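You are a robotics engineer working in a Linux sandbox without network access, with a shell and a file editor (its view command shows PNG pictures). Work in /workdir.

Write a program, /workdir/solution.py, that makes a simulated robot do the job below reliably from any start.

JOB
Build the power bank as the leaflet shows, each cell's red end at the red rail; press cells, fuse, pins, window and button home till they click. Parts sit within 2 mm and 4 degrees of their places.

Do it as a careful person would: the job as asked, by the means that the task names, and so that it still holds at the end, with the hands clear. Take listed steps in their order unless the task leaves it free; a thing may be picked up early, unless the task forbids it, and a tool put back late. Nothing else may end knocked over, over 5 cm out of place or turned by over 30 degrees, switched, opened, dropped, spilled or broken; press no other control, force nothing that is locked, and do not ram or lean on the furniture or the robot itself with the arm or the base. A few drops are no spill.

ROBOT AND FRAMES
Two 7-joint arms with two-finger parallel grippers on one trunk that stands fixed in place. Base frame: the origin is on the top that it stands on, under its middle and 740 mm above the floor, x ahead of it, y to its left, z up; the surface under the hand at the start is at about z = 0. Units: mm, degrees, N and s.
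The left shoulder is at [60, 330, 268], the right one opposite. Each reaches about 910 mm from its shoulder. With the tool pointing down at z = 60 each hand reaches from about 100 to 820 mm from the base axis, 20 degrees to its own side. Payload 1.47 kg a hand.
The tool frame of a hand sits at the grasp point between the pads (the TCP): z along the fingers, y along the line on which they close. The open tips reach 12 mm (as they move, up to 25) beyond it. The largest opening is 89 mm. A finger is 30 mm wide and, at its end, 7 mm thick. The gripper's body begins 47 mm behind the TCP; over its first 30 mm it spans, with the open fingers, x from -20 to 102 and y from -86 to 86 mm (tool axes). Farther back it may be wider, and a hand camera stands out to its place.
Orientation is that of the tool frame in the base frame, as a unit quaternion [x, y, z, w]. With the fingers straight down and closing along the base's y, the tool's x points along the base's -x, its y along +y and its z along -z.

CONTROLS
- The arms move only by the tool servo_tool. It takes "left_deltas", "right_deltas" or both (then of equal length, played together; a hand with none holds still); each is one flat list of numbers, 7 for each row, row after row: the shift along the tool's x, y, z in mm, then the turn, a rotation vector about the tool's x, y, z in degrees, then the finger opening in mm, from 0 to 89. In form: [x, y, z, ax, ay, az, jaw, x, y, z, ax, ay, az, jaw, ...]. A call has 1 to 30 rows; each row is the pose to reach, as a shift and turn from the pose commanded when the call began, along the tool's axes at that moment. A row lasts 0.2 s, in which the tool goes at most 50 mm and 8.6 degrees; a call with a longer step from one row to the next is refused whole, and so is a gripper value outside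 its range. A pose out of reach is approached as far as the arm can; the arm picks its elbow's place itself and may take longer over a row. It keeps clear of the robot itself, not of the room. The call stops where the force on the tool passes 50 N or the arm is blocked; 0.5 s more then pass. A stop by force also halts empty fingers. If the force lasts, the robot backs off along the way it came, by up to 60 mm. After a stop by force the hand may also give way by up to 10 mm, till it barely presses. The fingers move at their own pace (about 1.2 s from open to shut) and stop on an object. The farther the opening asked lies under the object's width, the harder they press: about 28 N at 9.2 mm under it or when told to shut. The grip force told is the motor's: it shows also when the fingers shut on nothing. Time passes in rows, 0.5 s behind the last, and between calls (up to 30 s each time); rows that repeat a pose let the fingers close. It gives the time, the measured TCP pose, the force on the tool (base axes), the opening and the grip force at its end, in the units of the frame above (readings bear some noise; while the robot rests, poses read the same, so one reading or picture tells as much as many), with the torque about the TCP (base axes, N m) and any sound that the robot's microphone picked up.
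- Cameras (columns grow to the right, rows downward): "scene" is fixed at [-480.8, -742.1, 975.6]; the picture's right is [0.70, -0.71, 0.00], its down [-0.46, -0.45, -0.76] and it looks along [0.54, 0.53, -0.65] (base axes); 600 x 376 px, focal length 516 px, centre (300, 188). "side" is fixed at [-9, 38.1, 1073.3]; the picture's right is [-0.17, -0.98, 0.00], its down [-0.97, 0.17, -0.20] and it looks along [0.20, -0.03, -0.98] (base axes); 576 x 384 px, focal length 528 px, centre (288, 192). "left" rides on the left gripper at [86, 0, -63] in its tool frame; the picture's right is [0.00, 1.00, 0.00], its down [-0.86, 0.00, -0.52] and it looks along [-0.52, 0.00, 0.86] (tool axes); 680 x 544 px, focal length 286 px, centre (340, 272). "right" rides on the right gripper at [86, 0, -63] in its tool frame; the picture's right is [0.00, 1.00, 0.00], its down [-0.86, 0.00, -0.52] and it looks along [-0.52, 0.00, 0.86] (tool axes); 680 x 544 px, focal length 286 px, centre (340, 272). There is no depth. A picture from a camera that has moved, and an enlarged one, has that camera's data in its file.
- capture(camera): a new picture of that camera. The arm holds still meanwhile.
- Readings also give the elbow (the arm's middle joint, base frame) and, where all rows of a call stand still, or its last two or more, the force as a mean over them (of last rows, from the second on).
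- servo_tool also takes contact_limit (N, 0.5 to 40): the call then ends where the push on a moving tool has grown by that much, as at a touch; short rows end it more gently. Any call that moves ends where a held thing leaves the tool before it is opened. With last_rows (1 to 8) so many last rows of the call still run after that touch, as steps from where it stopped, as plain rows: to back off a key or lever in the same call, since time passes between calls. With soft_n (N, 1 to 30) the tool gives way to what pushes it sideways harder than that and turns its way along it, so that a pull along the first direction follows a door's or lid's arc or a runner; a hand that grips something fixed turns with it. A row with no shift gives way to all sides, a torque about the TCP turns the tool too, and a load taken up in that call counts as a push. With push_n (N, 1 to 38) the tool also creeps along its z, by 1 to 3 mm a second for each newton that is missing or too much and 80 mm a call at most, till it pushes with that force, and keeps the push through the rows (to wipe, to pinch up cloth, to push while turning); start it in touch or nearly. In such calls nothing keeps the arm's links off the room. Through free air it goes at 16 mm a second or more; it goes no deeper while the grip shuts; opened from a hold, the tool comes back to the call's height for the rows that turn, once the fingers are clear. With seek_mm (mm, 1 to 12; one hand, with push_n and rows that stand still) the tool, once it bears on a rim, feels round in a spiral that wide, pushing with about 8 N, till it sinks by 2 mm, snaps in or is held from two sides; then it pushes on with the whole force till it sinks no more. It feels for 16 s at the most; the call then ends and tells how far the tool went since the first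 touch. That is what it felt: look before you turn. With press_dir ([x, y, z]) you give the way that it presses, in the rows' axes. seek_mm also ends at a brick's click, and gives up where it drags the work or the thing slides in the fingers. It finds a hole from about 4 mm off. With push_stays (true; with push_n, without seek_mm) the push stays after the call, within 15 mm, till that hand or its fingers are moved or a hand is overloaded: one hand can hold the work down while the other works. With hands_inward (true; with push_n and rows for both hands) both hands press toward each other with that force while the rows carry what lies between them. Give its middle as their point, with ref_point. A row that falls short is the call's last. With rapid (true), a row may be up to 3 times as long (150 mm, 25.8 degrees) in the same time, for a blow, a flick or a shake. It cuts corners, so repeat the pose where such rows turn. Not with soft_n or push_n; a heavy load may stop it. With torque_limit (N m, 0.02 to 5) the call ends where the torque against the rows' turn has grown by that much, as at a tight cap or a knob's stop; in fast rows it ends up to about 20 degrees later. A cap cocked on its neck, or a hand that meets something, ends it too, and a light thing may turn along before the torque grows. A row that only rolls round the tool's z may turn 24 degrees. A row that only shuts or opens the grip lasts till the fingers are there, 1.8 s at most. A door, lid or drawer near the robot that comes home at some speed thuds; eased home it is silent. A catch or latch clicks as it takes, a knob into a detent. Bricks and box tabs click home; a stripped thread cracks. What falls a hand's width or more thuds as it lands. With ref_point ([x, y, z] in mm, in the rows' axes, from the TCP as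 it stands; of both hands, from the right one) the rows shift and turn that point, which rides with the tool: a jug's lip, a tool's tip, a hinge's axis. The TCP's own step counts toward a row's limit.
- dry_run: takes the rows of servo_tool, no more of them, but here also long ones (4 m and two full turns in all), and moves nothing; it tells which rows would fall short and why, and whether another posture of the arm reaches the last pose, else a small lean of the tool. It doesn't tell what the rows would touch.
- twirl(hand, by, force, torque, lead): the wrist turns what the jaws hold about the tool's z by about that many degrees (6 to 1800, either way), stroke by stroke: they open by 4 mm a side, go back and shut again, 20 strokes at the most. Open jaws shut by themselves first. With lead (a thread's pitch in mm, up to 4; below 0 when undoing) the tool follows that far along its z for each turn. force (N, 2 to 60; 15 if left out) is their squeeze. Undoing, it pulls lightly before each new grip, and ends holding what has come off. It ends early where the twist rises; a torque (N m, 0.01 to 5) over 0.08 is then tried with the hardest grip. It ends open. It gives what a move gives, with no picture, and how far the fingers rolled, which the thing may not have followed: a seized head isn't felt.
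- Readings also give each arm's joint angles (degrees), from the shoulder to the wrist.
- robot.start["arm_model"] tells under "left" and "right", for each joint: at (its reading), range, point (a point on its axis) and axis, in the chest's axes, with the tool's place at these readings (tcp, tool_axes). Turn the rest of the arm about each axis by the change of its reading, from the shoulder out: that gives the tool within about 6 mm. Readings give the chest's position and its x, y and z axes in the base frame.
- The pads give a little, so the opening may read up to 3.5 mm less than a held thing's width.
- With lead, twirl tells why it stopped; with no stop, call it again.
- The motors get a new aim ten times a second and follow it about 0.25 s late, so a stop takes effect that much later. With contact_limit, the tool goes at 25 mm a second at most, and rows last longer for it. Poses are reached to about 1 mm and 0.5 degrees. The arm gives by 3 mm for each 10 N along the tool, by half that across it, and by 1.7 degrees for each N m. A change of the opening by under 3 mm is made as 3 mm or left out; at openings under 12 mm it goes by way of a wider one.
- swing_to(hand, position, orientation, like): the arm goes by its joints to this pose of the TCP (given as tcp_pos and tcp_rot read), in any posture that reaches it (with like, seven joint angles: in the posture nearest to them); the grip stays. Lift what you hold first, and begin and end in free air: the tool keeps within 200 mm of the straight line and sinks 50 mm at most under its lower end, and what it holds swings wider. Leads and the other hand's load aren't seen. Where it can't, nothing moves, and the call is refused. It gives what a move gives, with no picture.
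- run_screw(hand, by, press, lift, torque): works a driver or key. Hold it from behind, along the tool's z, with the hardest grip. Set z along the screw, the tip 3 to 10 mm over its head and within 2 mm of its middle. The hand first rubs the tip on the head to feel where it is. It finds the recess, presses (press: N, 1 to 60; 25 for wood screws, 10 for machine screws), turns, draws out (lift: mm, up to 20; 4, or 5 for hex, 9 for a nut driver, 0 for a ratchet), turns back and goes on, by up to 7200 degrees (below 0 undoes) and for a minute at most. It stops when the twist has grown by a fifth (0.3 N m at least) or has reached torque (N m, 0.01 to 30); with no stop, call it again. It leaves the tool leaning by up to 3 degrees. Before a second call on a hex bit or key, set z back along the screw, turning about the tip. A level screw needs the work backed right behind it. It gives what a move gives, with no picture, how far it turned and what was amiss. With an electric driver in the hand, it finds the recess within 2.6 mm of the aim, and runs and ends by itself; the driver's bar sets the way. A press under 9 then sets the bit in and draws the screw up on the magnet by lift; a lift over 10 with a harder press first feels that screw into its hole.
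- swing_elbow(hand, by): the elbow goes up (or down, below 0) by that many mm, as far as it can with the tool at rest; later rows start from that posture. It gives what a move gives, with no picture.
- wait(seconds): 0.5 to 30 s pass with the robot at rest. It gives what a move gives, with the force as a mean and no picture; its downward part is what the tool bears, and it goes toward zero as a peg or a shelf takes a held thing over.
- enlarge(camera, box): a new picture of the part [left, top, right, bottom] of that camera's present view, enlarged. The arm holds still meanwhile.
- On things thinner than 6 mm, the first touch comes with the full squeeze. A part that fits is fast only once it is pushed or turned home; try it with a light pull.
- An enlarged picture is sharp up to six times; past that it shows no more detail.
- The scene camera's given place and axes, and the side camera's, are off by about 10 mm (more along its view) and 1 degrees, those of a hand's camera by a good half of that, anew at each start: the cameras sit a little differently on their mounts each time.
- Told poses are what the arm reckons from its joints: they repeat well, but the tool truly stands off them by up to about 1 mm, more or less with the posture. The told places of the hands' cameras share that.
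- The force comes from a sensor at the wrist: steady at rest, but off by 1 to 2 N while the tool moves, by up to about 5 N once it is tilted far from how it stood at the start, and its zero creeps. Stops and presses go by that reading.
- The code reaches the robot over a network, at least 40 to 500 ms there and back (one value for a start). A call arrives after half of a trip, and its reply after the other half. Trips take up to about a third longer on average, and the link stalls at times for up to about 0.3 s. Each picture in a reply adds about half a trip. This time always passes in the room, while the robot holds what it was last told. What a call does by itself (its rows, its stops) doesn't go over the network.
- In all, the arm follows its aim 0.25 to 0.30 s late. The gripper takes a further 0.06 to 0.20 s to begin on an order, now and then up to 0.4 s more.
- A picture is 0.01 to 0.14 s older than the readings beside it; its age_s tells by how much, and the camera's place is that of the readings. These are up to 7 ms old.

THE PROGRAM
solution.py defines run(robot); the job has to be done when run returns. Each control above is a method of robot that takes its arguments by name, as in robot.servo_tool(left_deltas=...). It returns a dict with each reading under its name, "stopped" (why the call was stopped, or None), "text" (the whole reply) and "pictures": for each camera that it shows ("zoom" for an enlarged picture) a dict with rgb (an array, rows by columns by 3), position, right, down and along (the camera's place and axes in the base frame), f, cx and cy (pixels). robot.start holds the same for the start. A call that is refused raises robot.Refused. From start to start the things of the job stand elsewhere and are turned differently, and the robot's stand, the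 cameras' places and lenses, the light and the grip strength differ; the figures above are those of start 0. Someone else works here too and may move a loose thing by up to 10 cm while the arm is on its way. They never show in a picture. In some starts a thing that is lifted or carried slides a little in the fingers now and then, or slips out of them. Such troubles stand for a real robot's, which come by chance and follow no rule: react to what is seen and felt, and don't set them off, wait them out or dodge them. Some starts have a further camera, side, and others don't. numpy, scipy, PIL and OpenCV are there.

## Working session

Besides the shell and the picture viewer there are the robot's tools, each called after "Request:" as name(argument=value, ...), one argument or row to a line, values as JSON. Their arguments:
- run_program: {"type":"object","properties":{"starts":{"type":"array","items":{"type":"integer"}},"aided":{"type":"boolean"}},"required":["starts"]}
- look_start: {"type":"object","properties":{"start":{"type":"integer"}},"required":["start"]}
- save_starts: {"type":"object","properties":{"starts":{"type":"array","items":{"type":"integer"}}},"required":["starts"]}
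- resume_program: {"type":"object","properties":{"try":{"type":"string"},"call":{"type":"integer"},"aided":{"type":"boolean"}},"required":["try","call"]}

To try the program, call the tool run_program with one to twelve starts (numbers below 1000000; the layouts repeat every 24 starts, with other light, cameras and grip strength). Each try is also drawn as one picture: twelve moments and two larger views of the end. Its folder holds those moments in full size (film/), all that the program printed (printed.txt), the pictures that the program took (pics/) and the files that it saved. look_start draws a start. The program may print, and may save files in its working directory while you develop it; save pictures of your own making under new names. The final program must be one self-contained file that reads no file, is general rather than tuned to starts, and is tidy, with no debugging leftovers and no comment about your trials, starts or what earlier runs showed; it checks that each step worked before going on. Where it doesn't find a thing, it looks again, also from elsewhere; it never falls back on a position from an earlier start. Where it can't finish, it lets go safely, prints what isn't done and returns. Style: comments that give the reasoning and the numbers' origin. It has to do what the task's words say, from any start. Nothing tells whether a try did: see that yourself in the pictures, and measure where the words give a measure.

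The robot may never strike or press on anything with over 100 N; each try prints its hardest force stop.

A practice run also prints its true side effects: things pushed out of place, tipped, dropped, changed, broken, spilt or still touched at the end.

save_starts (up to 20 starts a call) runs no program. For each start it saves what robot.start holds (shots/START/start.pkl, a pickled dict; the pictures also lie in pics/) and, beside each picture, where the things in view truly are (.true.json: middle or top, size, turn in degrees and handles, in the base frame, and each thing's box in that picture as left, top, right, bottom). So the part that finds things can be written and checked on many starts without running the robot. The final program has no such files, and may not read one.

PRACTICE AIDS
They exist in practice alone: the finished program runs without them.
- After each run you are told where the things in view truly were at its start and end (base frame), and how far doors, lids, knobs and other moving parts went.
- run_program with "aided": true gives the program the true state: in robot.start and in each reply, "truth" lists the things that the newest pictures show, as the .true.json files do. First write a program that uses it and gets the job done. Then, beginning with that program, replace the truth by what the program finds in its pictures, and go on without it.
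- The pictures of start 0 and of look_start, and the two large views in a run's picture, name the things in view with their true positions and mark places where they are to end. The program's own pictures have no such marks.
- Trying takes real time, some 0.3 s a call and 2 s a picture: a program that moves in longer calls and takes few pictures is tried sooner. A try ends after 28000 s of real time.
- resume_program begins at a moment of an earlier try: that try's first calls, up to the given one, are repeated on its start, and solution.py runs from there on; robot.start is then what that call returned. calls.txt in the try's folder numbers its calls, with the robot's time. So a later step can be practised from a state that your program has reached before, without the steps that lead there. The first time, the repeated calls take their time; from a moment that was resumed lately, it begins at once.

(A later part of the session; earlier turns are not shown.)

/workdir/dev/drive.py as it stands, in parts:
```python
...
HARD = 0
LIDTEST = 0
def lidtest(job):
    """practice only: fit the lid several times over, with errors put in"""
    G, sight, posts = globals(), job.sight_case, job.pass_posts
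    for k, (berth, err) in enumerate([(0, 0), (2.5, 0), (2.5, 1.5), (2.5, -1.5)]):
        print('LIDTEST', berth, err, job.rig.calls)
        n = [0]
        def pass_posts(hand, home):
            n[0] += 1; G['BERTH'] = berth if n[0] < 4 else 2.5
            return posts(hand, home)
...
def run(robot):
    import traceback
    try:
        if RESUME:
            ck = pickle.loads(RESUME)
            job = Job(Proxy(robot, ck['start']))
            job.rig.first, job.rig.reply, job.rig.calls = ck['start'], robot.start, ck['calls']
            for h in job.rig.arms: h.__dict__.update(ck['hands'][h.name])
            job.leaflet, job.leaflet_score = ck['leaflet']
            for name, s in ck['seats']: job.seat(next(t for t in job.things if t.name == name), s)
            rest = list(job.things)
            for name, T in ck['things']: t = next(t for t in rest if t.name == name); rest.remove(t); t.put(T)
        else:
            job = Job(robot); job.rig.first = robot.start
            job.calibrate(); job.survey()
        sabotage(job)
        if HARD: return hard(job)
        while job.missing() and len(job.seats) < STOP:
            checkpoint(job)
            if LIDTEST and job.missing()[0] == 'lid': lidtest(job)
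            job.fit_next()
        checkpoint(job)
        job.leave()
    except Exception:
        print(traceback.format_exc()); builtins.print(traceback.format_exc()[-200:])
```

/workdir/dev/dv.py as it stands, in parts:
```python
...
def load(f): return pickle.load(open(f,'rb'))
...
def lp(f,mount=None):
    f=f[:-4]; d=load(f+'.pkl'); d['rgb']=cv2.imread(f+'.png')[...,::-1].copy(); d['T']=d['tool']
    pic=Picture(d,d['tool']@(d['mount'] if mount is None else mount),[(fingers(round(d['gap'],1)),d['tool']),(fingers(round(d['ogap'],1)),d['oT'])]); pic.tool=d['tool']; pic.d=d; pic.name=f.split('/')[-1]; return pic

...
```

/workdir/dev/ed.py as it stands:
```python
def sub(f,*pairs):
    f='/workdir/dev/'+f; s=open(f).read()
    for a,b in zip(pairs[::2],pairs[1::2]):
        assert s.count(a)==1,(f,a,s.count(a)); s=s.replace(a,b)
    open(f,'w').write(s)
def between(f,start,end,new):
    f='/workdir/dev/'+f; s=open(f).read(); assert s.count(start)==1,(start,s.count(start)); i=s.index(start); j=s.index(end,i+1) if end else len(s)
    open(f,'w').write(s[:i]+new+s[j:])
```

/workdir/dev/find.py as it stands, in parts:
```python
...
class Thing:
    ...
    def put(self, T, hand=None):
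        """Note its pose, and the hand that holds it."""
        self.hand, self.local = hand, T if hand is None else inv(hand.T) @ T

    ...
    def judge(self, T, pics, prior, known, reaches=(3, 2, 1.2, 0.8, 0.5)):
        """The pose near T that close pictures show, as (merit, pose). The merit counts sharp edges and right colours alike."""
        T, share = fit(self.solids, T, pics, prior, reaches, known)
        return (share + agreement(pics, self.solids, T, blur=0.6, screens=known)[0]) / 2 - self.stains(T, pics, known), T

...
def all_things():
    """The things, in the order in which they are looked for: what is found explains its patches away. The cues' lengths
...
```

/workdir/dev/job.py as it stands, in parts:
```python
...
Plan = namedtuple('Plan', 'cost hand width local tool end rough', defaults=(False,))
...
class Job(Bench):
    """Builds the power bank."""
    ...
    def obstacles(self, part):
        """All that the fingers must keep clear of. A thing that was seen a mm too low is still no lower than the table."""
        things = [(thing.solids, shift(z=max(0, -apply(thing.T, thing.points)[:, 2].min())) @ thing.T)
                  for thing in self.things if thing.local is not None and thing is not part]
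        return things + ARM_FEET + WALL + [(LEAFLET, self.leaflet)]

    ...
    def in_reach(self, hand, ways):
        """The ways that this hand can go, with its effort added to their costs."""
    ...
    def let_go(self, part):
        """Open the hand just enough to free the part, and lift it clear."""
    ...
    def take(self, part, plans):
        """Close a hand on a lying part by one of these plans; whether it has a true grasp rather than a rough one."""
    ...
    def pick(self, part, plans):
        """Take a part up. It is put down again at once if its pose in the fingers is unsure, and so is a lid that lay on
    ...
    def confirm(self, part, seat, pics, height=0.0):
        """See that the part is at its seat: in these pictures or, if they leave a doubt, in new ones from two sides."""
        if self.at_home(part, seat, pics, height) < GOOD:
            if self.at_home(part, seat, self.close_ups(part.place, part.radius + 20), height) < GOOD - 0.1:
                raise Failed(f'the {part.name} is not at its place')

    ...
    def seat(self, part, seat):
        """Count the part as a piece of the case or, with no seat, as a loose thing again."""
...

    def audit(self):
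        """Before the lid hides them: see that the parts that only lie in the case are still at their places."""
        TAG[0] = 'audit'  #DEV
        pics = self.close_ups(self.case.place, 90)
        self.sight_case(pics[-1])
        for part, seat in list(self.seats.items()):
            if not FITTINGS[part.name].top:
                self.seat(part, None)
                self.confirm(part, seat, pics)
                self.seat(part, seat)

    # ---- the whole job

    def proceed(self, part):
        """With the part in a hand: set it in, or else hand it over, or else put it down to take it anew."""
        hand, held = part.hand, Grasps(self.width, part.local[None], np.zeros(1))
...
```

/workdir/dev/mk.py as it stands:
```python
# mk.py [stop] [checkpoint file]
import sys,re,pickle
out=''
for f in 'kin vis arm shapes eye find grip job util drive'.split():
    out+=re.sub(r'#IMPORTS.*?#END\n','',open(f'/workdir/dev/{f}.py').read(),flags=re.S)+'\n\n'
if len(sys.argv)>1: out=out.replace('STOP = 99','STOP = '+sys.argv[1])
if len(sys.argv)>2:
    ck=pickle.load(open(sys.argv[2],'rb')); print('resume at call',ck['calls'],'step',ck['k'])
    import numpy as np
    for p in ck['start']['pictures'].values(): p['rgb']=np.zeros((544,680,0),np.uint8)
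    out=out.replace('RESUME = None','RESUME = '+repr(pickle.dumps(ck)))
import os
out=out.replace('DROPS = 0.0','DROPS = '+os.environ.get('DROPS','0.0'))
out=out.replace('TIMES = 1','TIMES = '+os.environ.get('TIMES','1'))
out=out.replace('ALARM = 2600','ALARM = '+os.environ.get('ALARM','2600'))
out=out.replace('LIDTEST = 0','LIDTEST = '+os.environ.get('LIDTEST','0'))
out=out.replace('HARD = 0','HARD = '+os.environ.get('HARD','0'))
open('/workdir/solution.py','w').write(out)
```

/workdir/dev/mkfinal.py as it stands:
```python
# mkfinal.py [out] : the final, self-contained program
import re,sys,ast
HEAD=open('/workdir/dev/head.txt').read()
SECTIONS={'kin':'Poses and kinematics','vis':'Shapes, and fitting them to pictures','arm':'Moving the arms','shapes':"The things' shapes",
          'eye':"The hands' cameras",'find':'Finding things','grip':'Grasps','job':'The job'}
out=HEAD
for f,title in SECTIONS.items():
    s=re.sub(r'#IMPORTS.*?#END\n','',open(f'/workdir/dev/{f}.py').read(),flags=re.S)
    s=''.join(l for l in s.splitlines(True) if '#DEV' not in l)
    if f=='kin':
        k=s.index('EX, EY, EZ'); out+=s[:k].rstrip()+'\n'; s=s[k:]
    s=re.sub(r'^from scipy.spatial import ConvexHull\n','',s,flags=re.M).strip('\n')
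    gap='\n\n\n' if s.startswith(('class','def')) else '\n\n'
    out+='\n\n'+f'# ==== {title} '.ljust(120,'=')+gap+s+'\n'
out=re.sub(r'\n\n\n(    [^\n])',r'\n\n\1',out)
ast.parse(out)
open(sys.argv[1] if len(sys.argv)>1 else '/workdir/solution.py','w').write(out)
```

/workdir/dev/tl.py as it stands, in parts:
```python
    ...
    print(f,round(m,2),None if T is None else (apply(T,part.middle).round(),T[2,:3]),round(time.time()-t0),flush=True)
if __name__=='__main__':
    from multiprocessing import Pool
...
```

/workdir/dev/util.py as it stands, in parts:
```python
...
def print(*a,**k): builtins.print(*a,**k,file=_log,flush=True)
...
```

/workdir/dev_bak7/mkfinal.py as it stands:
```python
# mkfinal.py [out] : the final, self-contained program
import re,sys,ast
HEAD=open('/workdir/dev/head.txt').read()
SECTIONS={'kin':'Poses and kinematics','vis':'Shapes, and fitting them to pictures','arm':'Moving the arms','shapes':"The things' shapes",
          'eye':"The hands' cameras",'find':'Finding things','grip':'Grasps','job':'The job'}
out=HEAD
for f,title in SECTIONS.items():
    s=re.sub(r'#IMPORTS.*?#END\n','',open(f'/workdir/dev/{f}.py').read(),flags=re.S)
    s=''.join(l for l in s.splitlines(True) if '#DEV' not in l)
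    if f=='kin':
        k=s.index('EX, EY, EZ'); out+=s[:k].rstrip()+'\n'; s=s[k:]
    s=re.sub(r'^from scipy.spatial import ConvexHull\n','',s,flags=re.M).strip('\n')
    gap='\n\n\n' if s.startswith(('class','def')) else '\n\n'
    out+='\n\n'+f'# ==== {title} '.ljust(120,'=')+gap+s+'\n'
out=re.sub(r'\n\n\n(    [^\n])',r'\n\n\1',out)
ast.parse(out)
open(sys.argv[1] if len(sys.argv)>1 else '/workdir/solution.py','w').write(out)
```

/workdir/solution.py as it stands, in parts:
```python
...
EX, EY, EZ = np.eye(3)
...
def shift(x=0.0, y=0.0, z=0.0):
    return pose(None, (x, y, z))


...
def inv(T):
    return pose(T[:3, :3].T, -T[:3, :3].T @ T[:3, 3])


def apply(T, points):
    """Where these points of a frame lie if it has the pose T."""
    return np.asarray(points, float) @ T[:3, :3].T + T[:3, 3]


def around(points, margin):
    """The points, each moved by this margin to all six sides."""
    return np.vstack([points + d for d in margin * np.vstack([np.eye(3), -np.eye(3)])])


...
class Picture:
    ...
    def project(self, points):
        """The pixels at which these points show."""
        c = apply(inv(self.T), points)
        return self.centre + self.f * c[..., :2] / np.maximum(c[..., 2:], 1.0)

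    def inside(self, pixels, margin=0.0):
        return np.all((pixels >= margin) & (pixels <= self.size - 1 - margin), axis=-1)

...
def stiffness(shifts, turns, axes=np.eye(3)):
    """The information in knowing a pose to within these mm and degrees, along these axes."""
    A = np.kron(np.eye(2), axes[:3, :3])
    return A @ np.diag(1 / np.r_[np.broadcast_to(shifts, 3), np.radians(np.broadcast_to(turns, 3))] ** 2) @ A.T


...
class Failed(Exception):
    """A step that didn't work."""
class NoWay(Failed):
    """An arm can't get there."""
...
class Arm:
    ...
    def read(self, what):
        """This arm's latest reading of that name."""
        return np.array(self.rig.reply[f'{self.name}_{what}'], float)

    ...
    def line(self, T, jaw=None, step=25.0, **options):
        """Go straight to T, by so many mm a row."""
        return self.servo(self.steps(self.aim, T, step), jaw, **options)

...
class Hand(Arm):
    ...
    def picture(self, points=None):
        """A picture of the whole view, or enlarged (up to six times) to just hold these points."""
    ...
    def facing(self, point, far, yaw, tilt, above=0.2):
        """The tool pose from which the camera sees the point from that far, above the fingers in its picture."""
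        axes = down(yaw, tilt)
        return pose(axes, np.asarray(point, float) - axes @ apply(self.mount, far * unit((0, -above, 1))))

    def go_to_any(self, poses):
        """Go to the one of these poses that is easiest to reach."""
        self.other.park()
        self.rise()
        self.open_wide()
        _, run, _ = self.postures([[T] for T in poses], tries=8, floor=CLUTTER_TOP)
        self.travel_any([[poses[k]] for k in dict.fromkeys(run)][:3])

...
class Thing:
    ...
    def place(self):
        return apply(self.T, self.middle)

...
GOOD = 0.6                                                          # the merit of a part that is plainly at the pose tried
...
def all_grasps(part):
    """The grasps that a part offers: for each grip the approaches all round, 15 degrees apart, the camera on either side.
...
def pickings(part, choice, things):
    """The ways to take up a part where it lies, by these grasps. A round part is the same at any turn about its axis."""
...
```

```bash
cd /workdir/dev && sed -n 1147,1197p ../solution.py; sed -n 80,84p ../solution.py; sed -n 207,237p ../solution.py; cat > pm.py <<'EOF'
# pm.py : the pads' offsets in the audit pictures of dev runs
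from dv import *
import find, job
from job import *
def one(d):
    try: ck=load(d+'/ck11.pkl')
    except Exception: return
    fs=sorted(glob.glob(d+'/p*audit.png'))[:2]+sorted(glob.glob(d+'/p*ver_pad.png'))[-1:]
    pics=[lp(f) for f in fs]
    B=Job.__new__(Job); B.things=all_things(); B.case,*B.trays,B.lid=B.things[:4]; B.seats={}
    for name,s in ck['seats']: B.seat(next(t for t in B.things if t.name==name),s)
    B.case.put(dict(ck['things'])['case']); out=d.split('/')[-1][:3]+':'+d.split('start')[-1].ljust(3)
    for pic in pics:
        C=B.case.judge(B.case.T,[pic],stiffness((3,3,0.8),(0.15,0.15,2)),())[1]
        e=apply(inv(C),pic.eye)-(-16.55,0,26)
        ends=pic.inside(pic.project(apply(C,[(x,y,26) for x in (-84,51) for y in (-20,20)])),3).sum()
        out+=f' | eye{e[0]:+4.0f}{e[1]:+5.0f}{e[2]:4.0f} n{ends}'
        for p,s in B.seats.items():
            if p.name=='pad':
                r=[p.judge(C@shift(x,0,0.9)@s,[pic],stiffness((3,0.5,0.5),(1,0.3,0.5),C),(),(1.5,1,0.6,0.5)) for x in (-2,0,2)]
                m,T=max(r,key=lambda f:f[0]); o=(inv(C)@T-s)[:3,3]
                out+=f' {m:.2f} {o[0]:+.1f}'
    print(out,flush=True)
if __name__=='__main__':
    from multiprocessing import Pool
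    cv2.setNumThreads(1)
    with Pool(2) as p: p.map(one,sorted(glob.glob('/workdir/runs/04[123]_*')+glob.glob('/workdir/runs/050_*')),1)
EOF
export OMP_NUM_THREADS=1 OPENBLAS_NUM_THREADS=1 PYTHONPATH=$PYTHONPATH:.; timeout 300 python3 pm.py; cd ..; python3 dev/ends.py 051 a
```

```text
class Hand(Arm):
    """An arm with its camera."""

    def __init__(self, rig, name):
        super().__init__(rig, name)
        self.lens = rig.robot.start['pictures'][name]
        self.told_mount = self.mount = inv(self.T) @ told_camera(self.lens)
        self.finger_pictures = []

    def develop(self, shot):
        """The robot's picture as a Picture. The camera's axes are told with more digits than the tool's quaternion."""
        tool = pose((told_camera(shot) @ inv(self.told_mount))[:3, :3], self.T[:3, 3])
        screens = [(fingers(round(hand.gap, 1)), T) for hand, T in ((self, tool), (self.other, self.other.T))]
        pic = Picture(shot, tool @ self.mount, screens)
        pic.tool = tool
        return pic

    def enlarged(self, bounds):
        return self.rig.call('enlarge', camera=self.name, box=[int(round(v)) for v in bounds])['pictures']['zoom']

    def picture(self, points=None):
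        """A picture of the whole view, or enlarged (up to six times) to just hold these points."""
        if points is None:
            return self.develop(self.rig.call('capture', camera=self.name)['pictures'][self.name])
        size = np.array(self.lens['rgb'].shape[1::-1])
        c = apply(inv(self.T @ self.mount), points)
        pixels = np.clip((self.lens['cx'], self.lens['cy']) + self.lens['f'] * c[:, :2] / np.maximum(c[:, 2:], 1), 0, size)
        low, high = pixels.min(axis=0), pixels.max(axis=0)
        half = size / 2 * np.clip(((high - low) / size).max(), 1 / 6, 1)
        middle = np.clip((low + high) / 2, half, size - half)
        return self.develop(self.enlarged([*(middle - half), *(middle + half)]))

    def panorama(self):
        """The whole view at twice the detail, from four enlarged quarters."""
        h, w = self.lens['rgb'].shape[:2]
        tiles = [[self.enlarged([u, v, u + w / 2, v + h / 2]) for u in (0, w / 2)] for v in (0, h / 2)]
        return self.develop({**tiles[0][0], 'rgb': np.vstack([np.hstack([tile['rgb'] for tile in row]) for row in tiles])})

    def facing(self, point, far, yaw, tilt, above=0.2):
        """The tool pose from which the camera sees the point from that far, above the fingers in its picture."""
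        axes = down(yaw, tilt)
        return pose(axes, np.asarray(point, float) - axes @ apply(self.mount, far * unit((0, -above, 1))))

    def go_to_any(self, poses):
        """Go to the one of these poses that is easiest to reach."""
        self.other.park()
        self.rise()
        self.open_wide()
        _, run, _ = self.postures([[T] for T in poses], tries=8, floor=CLUTTER_TOP)
        self.travel_any([[poses[k]] for k in dict.fromkeys(run)][:3])
def down(yaw=0.0, tilt=0.0):
    """Tool axes with the fingers down. At yaw 0 the camera is on the robot's side; a tilt above 0 raises it."""
    return turn(EZ, yaw) @ np.diag([-1.0, 1.0, -1.0]) @ turn(EY, tilt)


class Solid:
    """A convex piece of a thing, with its colour. Only pieces with a colour lend their outline to a fit. An edge
    counts by its length, up to longest mm."""

    def __init__(self, points, colour=None, weight=1.0, longest=np.inf):
        hull = ConvexHull(points)
        self.points, self.colour, self.weight, self.longest = hull.points[hull.vertices], colour, weight, longest
        _, first, face = np.unique(np.round(hull.equations, 4) + 0.0, axis=0, return_index=True, return_inverse=True)
        self.planes, face = hull.equations[first], face.ravel()
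        edges = [(*np.delete(hull.simplices[i], k), face[i], face[j]) for i, around in enumerate(hull.neighbors)
                 for k, j in enumerate(around) if face[i] < face[j]]
        edges = np.array(edges)
        self.ends, self.sides = hull.points[edges[:, :2]], edges[:, 2:]
        self.low, self.high = self.points.min(axis=0), self.points.max(axis=0)
        self.middle = (self.low + self.high) / 2
        self.radius = np.linalg.norm(self.points - self.middle, axis=1).max()

    def outline(self, eye, spacing):
        """Points on the outline as seen from the eye, and the edges' directions there."""
        facing = self.planes[:, :3] @ eye + self.planes[:, 3] > 0
        ends = self.ends[facing[self.sides[:, 0]] != facing[self.sides[:, 1]]]
        way = ends[:, 1] - ends[:, 0]
        if not len(way):
            return np.empty((2, 0, 3))
        length = np.linalg.norm(way, axis=1)
        n, share = int(np.clip(length.sum() / spacing, 12, 160)), np.minimum(length, self.longest)
        reach = np.cumsum(share)
        at = (np.arange(n) + 0.5) * reach[-1] / n
        k = np.searchsorted(reach, at)
        return ends[k, 1] - way[k] * ((reach[k] - at) / share[k])[:, None], unit(way[k])

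041:29  | eye +16 +164 174 n4 0.93 -1.5 0.94 -0.4 | eye+158  +83 175 n4 0.94 -0.9 0.93 +2.0 | eye  -6  +25 173 n4 0.96 -1.6 0.96 -0.4
041:32  | eye -75  +17 185 n4 0.84 -1.1 0.87 -0.7 | eye  -1  -92 185 n4 0.88 -0.1 0.91 +0.3 | eye -87  +22  92 n4 0.88 -2.1 0.85 -1.9
041:34  | eye+147  +97 177 n4 0.86 -0.8 0.89 +0.8 | eye+103  -38 185 n2 0.81 -0.6 0.87 -0.9 | eye +93  +21 101 n4 0.93 -0.7 0.88 +1.9
041:35  | eye+161  -79 175 n4 0.87 +0.5 0.88 -1.1 | eye+158  +85 174 n4 0.90 +2.0 0.94 -1.2 | eye +95  +25 103 n4 0.92 +1.2 0.95 -0.1
041:52  | eye+158  -79 178 n4 0.86 +0.5 0.86 -0.9 | eye+157  +82 176 n4 0.93 +0.1 0.93 +0.7 | eye +99  +22 113 n4 0.92 +0.2 0.96 +0.2
042:36  | eye+109  -10 186 n2 0.94 +1.6 0.80 +2.9 | eye +27  +93 186 n4 0.96 +0.3 0.95 +1.6 | eye +90  +17  94 n4 0.93 +1.3 0.95 +2.7
042:38  | eye +20   +0 205 n3 0.92 -1.0 0.95 +0.4 | eye +18 -163 176 n4 0.90 -1.0 0.90 +0.4 | eye +68  +15 150 n4 0.93 -0.9 0.97 +0.6
042:39  | eye+107  -32 185 n2 0.94 +0.2 0.86 +0.8 | eye -15  -93 184 n2 0.89 +0.1 0.86 +0.5 | eye +92  +19  90 n4 0.93 +0.1 0.92 +1.1
042:41  | eye+134 +116 174 n4 0.92 +1.0 0.90 +0.8 | eye+110  -25 184 n2 0.84 +2.2 0.69 +1.8 | eye +95  +18  91 n4 0.90 +1.1 0.91 +1.1
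042:55  | eye+160  -76 177 n4 0.86 +3.3 0.86 +0.7 | eye+155  +85 176 n4 0.90 +2.6 0.93 +0.1 | eye +95  +14 103 n4 0.92 +1.8 0.96 +1.2
042:85  | eye +15   -1 208 n3 0.92 -0.0 0.94 -0.5 | eye +97 +138 177 n4 0.94 +1.1 0.94 +0.6 | eye  -4  +19 165 n4 0.83 -0.0 0.81 -0.7
043:31  | eye +15   +4 206 n3 0.81 -0.5 0.80 +0.3 | eye+158  -81 176 n4 0.86 +2.1 0.87 +2.6 | eye -69  +23 152 n4 0.92 -1.1 0.77 -0.3
043:44  | eye+102  -43 185 n2 0.83 +1.1 0.86 +0.7 | eye -27  -86 183 n4 0.90 +0.0 0.88 -0.5 | eye +77  +23 158 n4 0.94 +0.5 0.95 -0.0
043:45  | eye+157  -79 180 n4 0.85 +0.2 0.87 +1.4 | eye+154  +81 179 n4 0.94 -0.0 0.93 +2.9 | eye+102  +21 102 n4 0.93 +1.1 0.92 +2.5
043:46  | eye-145  +18 175 n4 0.81 -1.6 0.84 -0.9 | eye -81 -131 178 n4 0.95 -1.3 0.85 -0.6 | eye-100  +22 105 n4 0.87 -2.5 0.82 -1.8
043:66  | eye+111  +12 183 n2 0.91 +1.4 0.95 +0.6 | eye +30  -95 185 n4 0.87 +1.0 0.89 -0.2 | eye  +0  +18 163 n4 0.81 +0.6 0.81 -0.5
043:67  | eye+158  -82 178 n4 0.85 +2.2 0.86 -0.9 | eye+160  +81 174 n4 0.89 +0.6 0.91 +1.4 | eye +98  +26 111 n4 0.92 -0.1 0.89 -0.2
050:113 | eye+132 +113 178 n4 0.91 +0.6 0.93 +1.1 | eye+105  -24 186 n2 0.92 +0.7 0.87 +1.0 | eye +91  +21  96 n4 0.91 +0.6 0.92 +1.2
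050:118 | eye-146  +17 176 n4 0.84 -3.0 0.85 -2.3 | eye -80 -134 176 n4 0.92 -1.1 0.84 -0.4 | eye -99  +19 108 n4 0.90 -1.4 0.85 -0.5
050:119 | eye+101   -2 221 n2 0.94 +1.9 0.93 +1.1 | eye +12 -163 177 n3 0.90 +1.5 0.94 -0.2 | eye  -1  +17 169 n4 0.92 +1.0 0.92 -0.2
050:120 | eye -71  +37 184 n3 0.87 -0.3 0.92 -0.2 | eye +75  -75 185 n4 0.86 +0.6 0.91 +0.9 | eye -72  +29 156 n4 0.91 -0.7 0.93 -1.7
050:51  | eye+133 -113 179 n4 0.85 +2.0 0.86 +1.0 | eye+175  +41 177 n4 0.88 +3.8 0.91 +3.0 | eye +94  +23  98 n4 0.93 +1.8 0.95 +1.0
```

View /tmp/a.png

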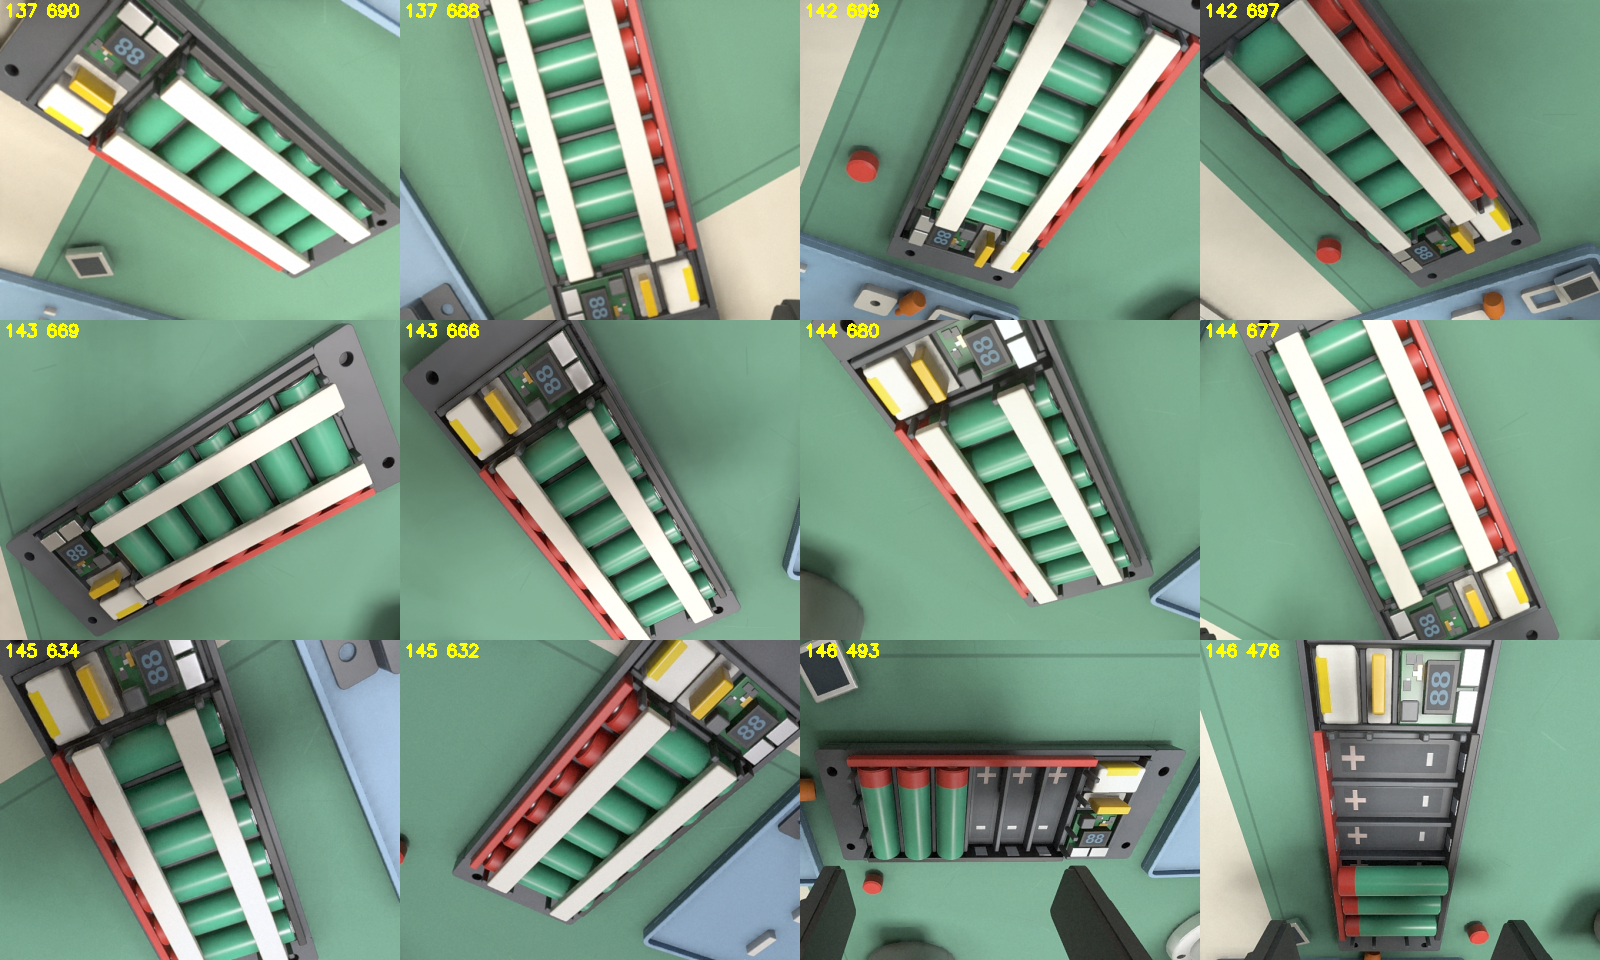

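```bash
cd /workdir/dev && grep -n "def audit" -A13 job.py && cat > /tmp/e3.py <<'EOF'
from ed import *
sub('job.py',
"""    def audit(self):
""",
'''    def pad_offset(self, part, seat):
        """How far along the case a pad lies from its seat. From abreast of its middle both ends show alike, so that an
        error in height can't pass for one in place."""
        middle, along = apply(self.case.T, seat[:3, 3]), self.case.T[:3, 0]
        yaws = np.degrees(np.arctan2(along[1], along[0])) + np.arange(0, 360, 15)
        for hand in sorted(self.rig.arms, key=lambda hand: hand.parked):
            views = [hand.facing(middle, 190 + tilt, yaw, tilt, 0.1) for yaw in yaws for tilt in (0, 12, 25, 40)]
            with contextlib.suppress(NoWay):
                hand.go_to_any([T for T in views if abs(((T @ hand.mount)[:3, 3] - middle) @ along) < 15])
                break
        else:
            raise NoWay('no camera gets abreast of the pad')
        pic = hand.picture(around(apply(self.case.T, self.case.points), 8))
        self.sight_case(pic)
        prior, known = stiffness((3, 0.5, 0.5), (1, 0.3, 0.5), self.case.T), self.known(part)
        starts = [self.case.T @ shift(x, 0, 0.6) @ seat for x in (-4, -2, 0, 2, 4)]        # the cells stand a little proud
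        merit, T = max((part.judge(T, [pic], prior, known, (1.5, 1, 0.6, 0.5)) for T in starts), key=lambda f: f[0])
        print('pad offset', round(merit, 2), (inv(self.case.T) @ T - seat)[:3, 3], hand.name, apply(inv(self.case.T), pic.eye), pic.name[:4])  #DEV
        if merit < GOOD:
            raise Failed('the pad is not at its place')
        part.put(T)
        return (inv(self.case.T) @ T - seat)[0, 3]

    def slide(self, part, length):
        """Take a part where it lies and move it that far along the case, just clear of what it lay on. The arm tells where
        it is better than it gets there, so what it has missed is made up."""
        picks = pickings(part, all_grasps(part), self.obstacles(part))
        plans = [Plan(pick.costs[k], hand, pick.grasps.width, pick.grasps.local[k], pick.tools[k], pick.tools[k])
                 for hand in self.rig.arms for pick in self.in_reach(hand, picks) for k in [pick.costs.argmin()]]
        self.take(part, sorted(plans, key=lambda plan: plan.cost))
        hand, along, start = part.hand, self.case.T[:3, 0], part.place
        hand.line(shift(*length * along + 0.7 * EZ) @ hand.aim)
        for _ in range(3):
            missed = length - (part.place - start) @ along
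            print('slide', round(length, 2), 'missed', round(missed, 2), hand.read('force'))  #DEV
            if abs(missed) > 0.3:
                hand.line(shift(*0.8 * missed * along) @ hand.aim)
        self.let_go(part)

    def centre(self, part, seat):
        """Slide a pad lengthwise to its seat: the posts guide only its sides, and in the fingers a slight tilt of it looks
        like a shift of 2 mm. The measure is good to about 0.3 mm, so even the last limit keeps within the job's 2."""
        for limit in (0.8, 0.8, 1.2, 1.6):
            off = self.pad_offset(part, seat)
            if abs(off) < limit:
                return
            with contextlib.suppress(NoWay):
                self.slide(part, -off)
        raise Failed('the pad does not come to its place')

    def audit(self):
''',
"""                self.confirm(part, seat, pics)
                self.seat(part, seat)
""",
"""                self.confirm(part, seat, pics)
                self.seat(part, seat)
        for part, seat in [(part, seat) for part, seat in self.seats.items() if part.name == 'pad']:
            self.seat(part, None)
            self.centre(part, seat)
            self.seat(part, seat)
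""")
sub('drive.py',
"""            if LIDTEST and""","""            if PADTEST and len(job.seats) == 9: padtest(job)
            if LIDTEST and""",
"LIDTEST = 0\n",'''LIDTEST = 0
PADTEST = 0
def padtest(job):
    sight = job.sight_case
    def sight_case(pic, near=False):
        sight(pic, near)
        if near and len(job.seats) in (9, 10): job.case.put(job.case.T @ shift(2.0 if len(job.seats) == 9 else -1.8))
    job.sight_case = sight_case
''')
sub('mk.py',"out=out.replace('HARD = 0'","out=out.replace('PADTEST = 0','PADTEST = '+os.environ.get('PADTEST','0'))\nout=out.replace('HARD = 0'")
EOF
export OMP_NUM_THREADS=1 OPENBLAS_NUM_THREADS=1 PYTHONPATH=$PYTHONPATH:.; python3 /tmp/e3.py; cat fake.py | head -60; sed -n 852,875p ../solution.py; sed -n 1013,1034p ../solution.py
```

```text
633:    def audit(self):
634-        """Before the lid hides them: see that the parts that only lie in the case are still at their places."""
635-        TAG[0] = 'audit'  #DEV
636-        pics = self.close_ups(self.case.place, 90)
637-        self.sight_case(pics[-1])
638-        for part, seat in list(self.seats.items()):
639-            if not FITTINGS[part.name].top:
640-                self.seat(part, None)
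641-                self.confirm(part, seat, pics)
642-                self.seat(part, seat)
643-
644-    # ---- the whole job
645-
646-    def proceed(self, part):
import pickle,json,glob,numpy as np
from arm import *
np.set_printoptions(precision=1,suppress=True,linewidth=200)
class Fake:
    class Refused(Exception): pass
    def __init__(s,n=0):
        s.start=pickle.load(open(f'/workdir/shots/{n}/start.pkl','rb')); s.state=dict(s.start); s.ch={h:Chain(s.start,h) for h in('left','right')}; s.calls=0
        s.start['truth']=[t for f in glob.glob(f'/workdir/shots/{n}/pics/*.true.json') for t in json.load(open(f))['things']]
        s.state.update(stopped=None,text='')
    def put(s,h,q):
        T=s.ch[h].pose_of(q); s.state=dict(s.state); s.state.update({h+'_tcp_pos':T[:3,3],h+'_tcp_rot':Rotation.from_matrix(T[:3,:3]).as_quat(),h+'_joint angles':q}); s.calls+=1; return s.state
    def swing_to(s,hand,position,orientation,like):
        q,ok=s.ch[hand].solve(pose(Rotation.from_quat(orientation).as_matrix(),position),like); assert ok[0]; s.state['clock']+=4; return s.put(hand,q[0])
    def servo_tool(s,**k):
        for h in s.ch:
            if h+'_deltas' in k:
                q=np.array(s.state[h+'_joint angles']); T=s.ch[h].pose_of(q)
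                for r in np.reshape(k[h+'_deltas'],(-1,7)):
                    q,ok=s.ch[h].solve(T@pose(Rotation.from_rotvec(r[3:6],degrees=True).as_matrix(),r[:3]),q); q=q[0]; s.state['clock']+=.2
                s.state[h+'_finger_gap']=r[6]; s.put(h,q)
        return s.state
    def dry_run(s,**k): return {'text':'ok','stopped':None}
    def capture(s,camera): return {**s.state,'pictures':{camera:s.shot(camera)}}
    def shot(s,c):
        p=dict(s.start['pictures'][c]); T=lambda st: pose(Rotation.from_quat(st[c+'_tcp_rot']).as_matrix(),st[c+'_tcp_pos'])
        C=T(s.state)@inv(T(s.start))@pose(np.array([p['right'],p['down'],p['along']]).T,p['position']); p.update(right=C[:3,0],down=C[:3,1],along=C[:3,2],position=C[:3,3]); return p
    def enlarge(s,camera,box): return {**s.state,'pictures':{'zoom':s.shot(camera)}}
    def servo(self, poses, jaw=None, bearing=False, **options):
        """Go through these poses. Rows count from the pose last commanded, which is never told: it is reckoned from the
        readings, which scatter round it by 0.3 mm, unless the hand is bearing on something."""
        if jaw is not None:
            self.jaw = float(np.clip(jaw, 0, 89))
        self.parked = self.parked and distance(poses[-1], self.aim) < 1
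        reply = self.rig.call('servo_tool', **self.rows(poses), **options)
        astray = reply['stopped'] or not bearing and (distance(poses[-1], self.T) > 1.2 or angle_between(poses[-1], self.T) > 0.7)
        self.aim = between(poses[-1], self.T, 1 if astray else 0 if bearing else 0.3)
        return reply

    def steps(self, A, B, step):
        """Poses along the straight way from A to B: a call has 30 rows at most, and a row turns by under 8.6 degrees."""
        n = int(np.clip(np.ceil(max(distance(A, B) / step, angle_between(A, B) / 7)), 1, 30))
        return [between(A, B, k / n) for k in range(1, n + 1)]

    def line(self, T, jaw=None, step=25.0, **options):
        """Go straight to T, by so many mm a row."""
        return self.servo(self.steps(self.aim, T, step), jaw, **options)

    def set_jaw(self, jaw):
        """Move the fingers alone; such a row lasts till they are there."""
        return self.servo([self.aim], jaw, bearing=True)

    def call(self, control, **arguments):
        """Use one of the robot's controls, count the clicks that it hears, and see that the hands still hold their parts.
        Fingers that have come to the opening asked are empty. A stop lags, so a part fell up to 35 mm before it."""
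        starts = [hand.read('tcp_pos') for hand in self.arms]
        try:
            reply = getattr(self.robot, control)(**arguments)
        except self.robot.Refused as refusal:
            raise Refusal(f'{control} was refused: {refusal}') from None
        if control == 'dry_run':
            return reply
        self.clicks += sum(line.startswith('heard') and ('snap' in line or 'click' in line) for line in reply['text'].splitlines())
        if 'left_tcp_pos' in reply:
            self.reply = reply
        for hand, start in zip(self.arms, starts):
            if hand.load and (hand.gap < hand.jaw + 1.2 or f'({hand.name} hand): the held thing left' in str(reply['stopped'])):
                way = start - hand.read('tcp_pos')
                hand.load, hand.aim, hand.overrun = [], hand.T, way * min(0.5, 35 / (np.linalg.norm(way) + 1))
                raise Slipped(f'the {hand.name} hand has lost its part')
        return reply


# ==== The things' shapes ==============================================================================================
```

```bash
cd /workdir; ls; ls dev finals; wc -l solution.py dev/*.py; python3 dev/mkfinal.py /tmp/f.py && python3 dev/lint.py /tmp/f.py
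```

```text
dev
dev_bak1
dev_bak2
dev_bak3
dev_bak4
dev_bak5
dev_bak6
dev_bak7
finals
pics
runs
shots
solution.py
start0
truth.py
dev:
arm.py
ba.py
ba2.py
base.py
build.py
case1.pkl
col.py
drift.py
drive.py
dry.py
dv.py
ed.py
ends.py
eye.py
fake.py
find.py
fing1.pkl
found
geo.py
grip.py
head.txt
hs.py
job.py
joint1.pkl
kin.py
lay.py
lg.sh
lid.pkl
lint.py
m2.py
m3.py
m4.py
m5.py
m6.py
m7.py
m8.py
m9.py
m_case.py
m_fing.py
m_joint.py
m_parts.py
meas.py
mk.py
mkfinal.py
mkx.py
mo.py
mont.py
ov.py
park.py
pm.py
r1.py
r2.pkl
r3.pkl
scene.py
shapes.py
sm.py
t1.py
t2.py
tf.py
tg.py
tl.py
top.py
util.py
vf.py
vis.py
wm.py
x1.py
x2.py
x3.py
x4.py
x5.py
zm.py

finals:
v1.py
v2.py
  2679 solution.py
   470 dev/arm.py
    45 dev/ba.py
    24 dev/ba2.py
    37 dev/base.py
     7 dev/build.py
    31 dev/col.py
    21 dev/drift.py
   114 dev/drive.py
    53 dev/dry.py
    51 dev/dv.py
     8 dev/ed.py
    20 dev/ends.py
   111 dev/eye.py
    27 dev/fake.py
   385 dev/find.py
    11 dev/geo.py
   303 dev/grip.py
    14 dev/hs.py
   847 dev/job.py
   182 dev/kin.py
    18 dev/lay.py
    24 dev/lint.py
    22 dev/m2.py
    11 dev/m3.py
    24 dev/m4.py
     6 dev/m5.py
    37 dev/m6.py
    15 dev/m7.py
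    20 dev/m8.py
    25 dev/m9.py
    24 dev/m_case.py
    42 dev/m_fing.py
    19 dev/m_joint.py
    36 dev/m_parts.py
    56 dev/meas.py
    19 dev/mk.py
    17 dev/mkfinal.py
     6 dev/mkx.py
     8 dev/mo.py
    12 dev/mont.py
    38 dev/ov.py
    15 dev/park.py
    27 dev/pm.py
    13 dev/r1.py
    28 dev/scene.py
   102 dev/shapes.py
    24 dev/sm.py
    14 dev/t1.py
    17 dev/t2.py
    23 dev/tf.py
    18 dev/tg.py
    19 dev/tl.py
    15 dev/top.py
    29 dev/util.py
    13 dev/vf.py
   370 dev/vis.py
    24 dev/wm.py
    39 dev/x1.py
    33 dev/x2.py
    25 dev/x3.py
    37 dev/x4.py
    13 dev/x5.py
    13 dev/zm.py
  6830 total
lines 2732 long []
unused ['_']
undefined set()
no doc ['unit', 'pose', 'shift', 'inv', 'distance', 'angle_between', 'pose_of', 'eye', 'inside', 'T', 'q', 'gap', 'enlarged', 'T', 'place', 'rim', 'direct', 'judged', 'tool']
self attrs never set set()
```

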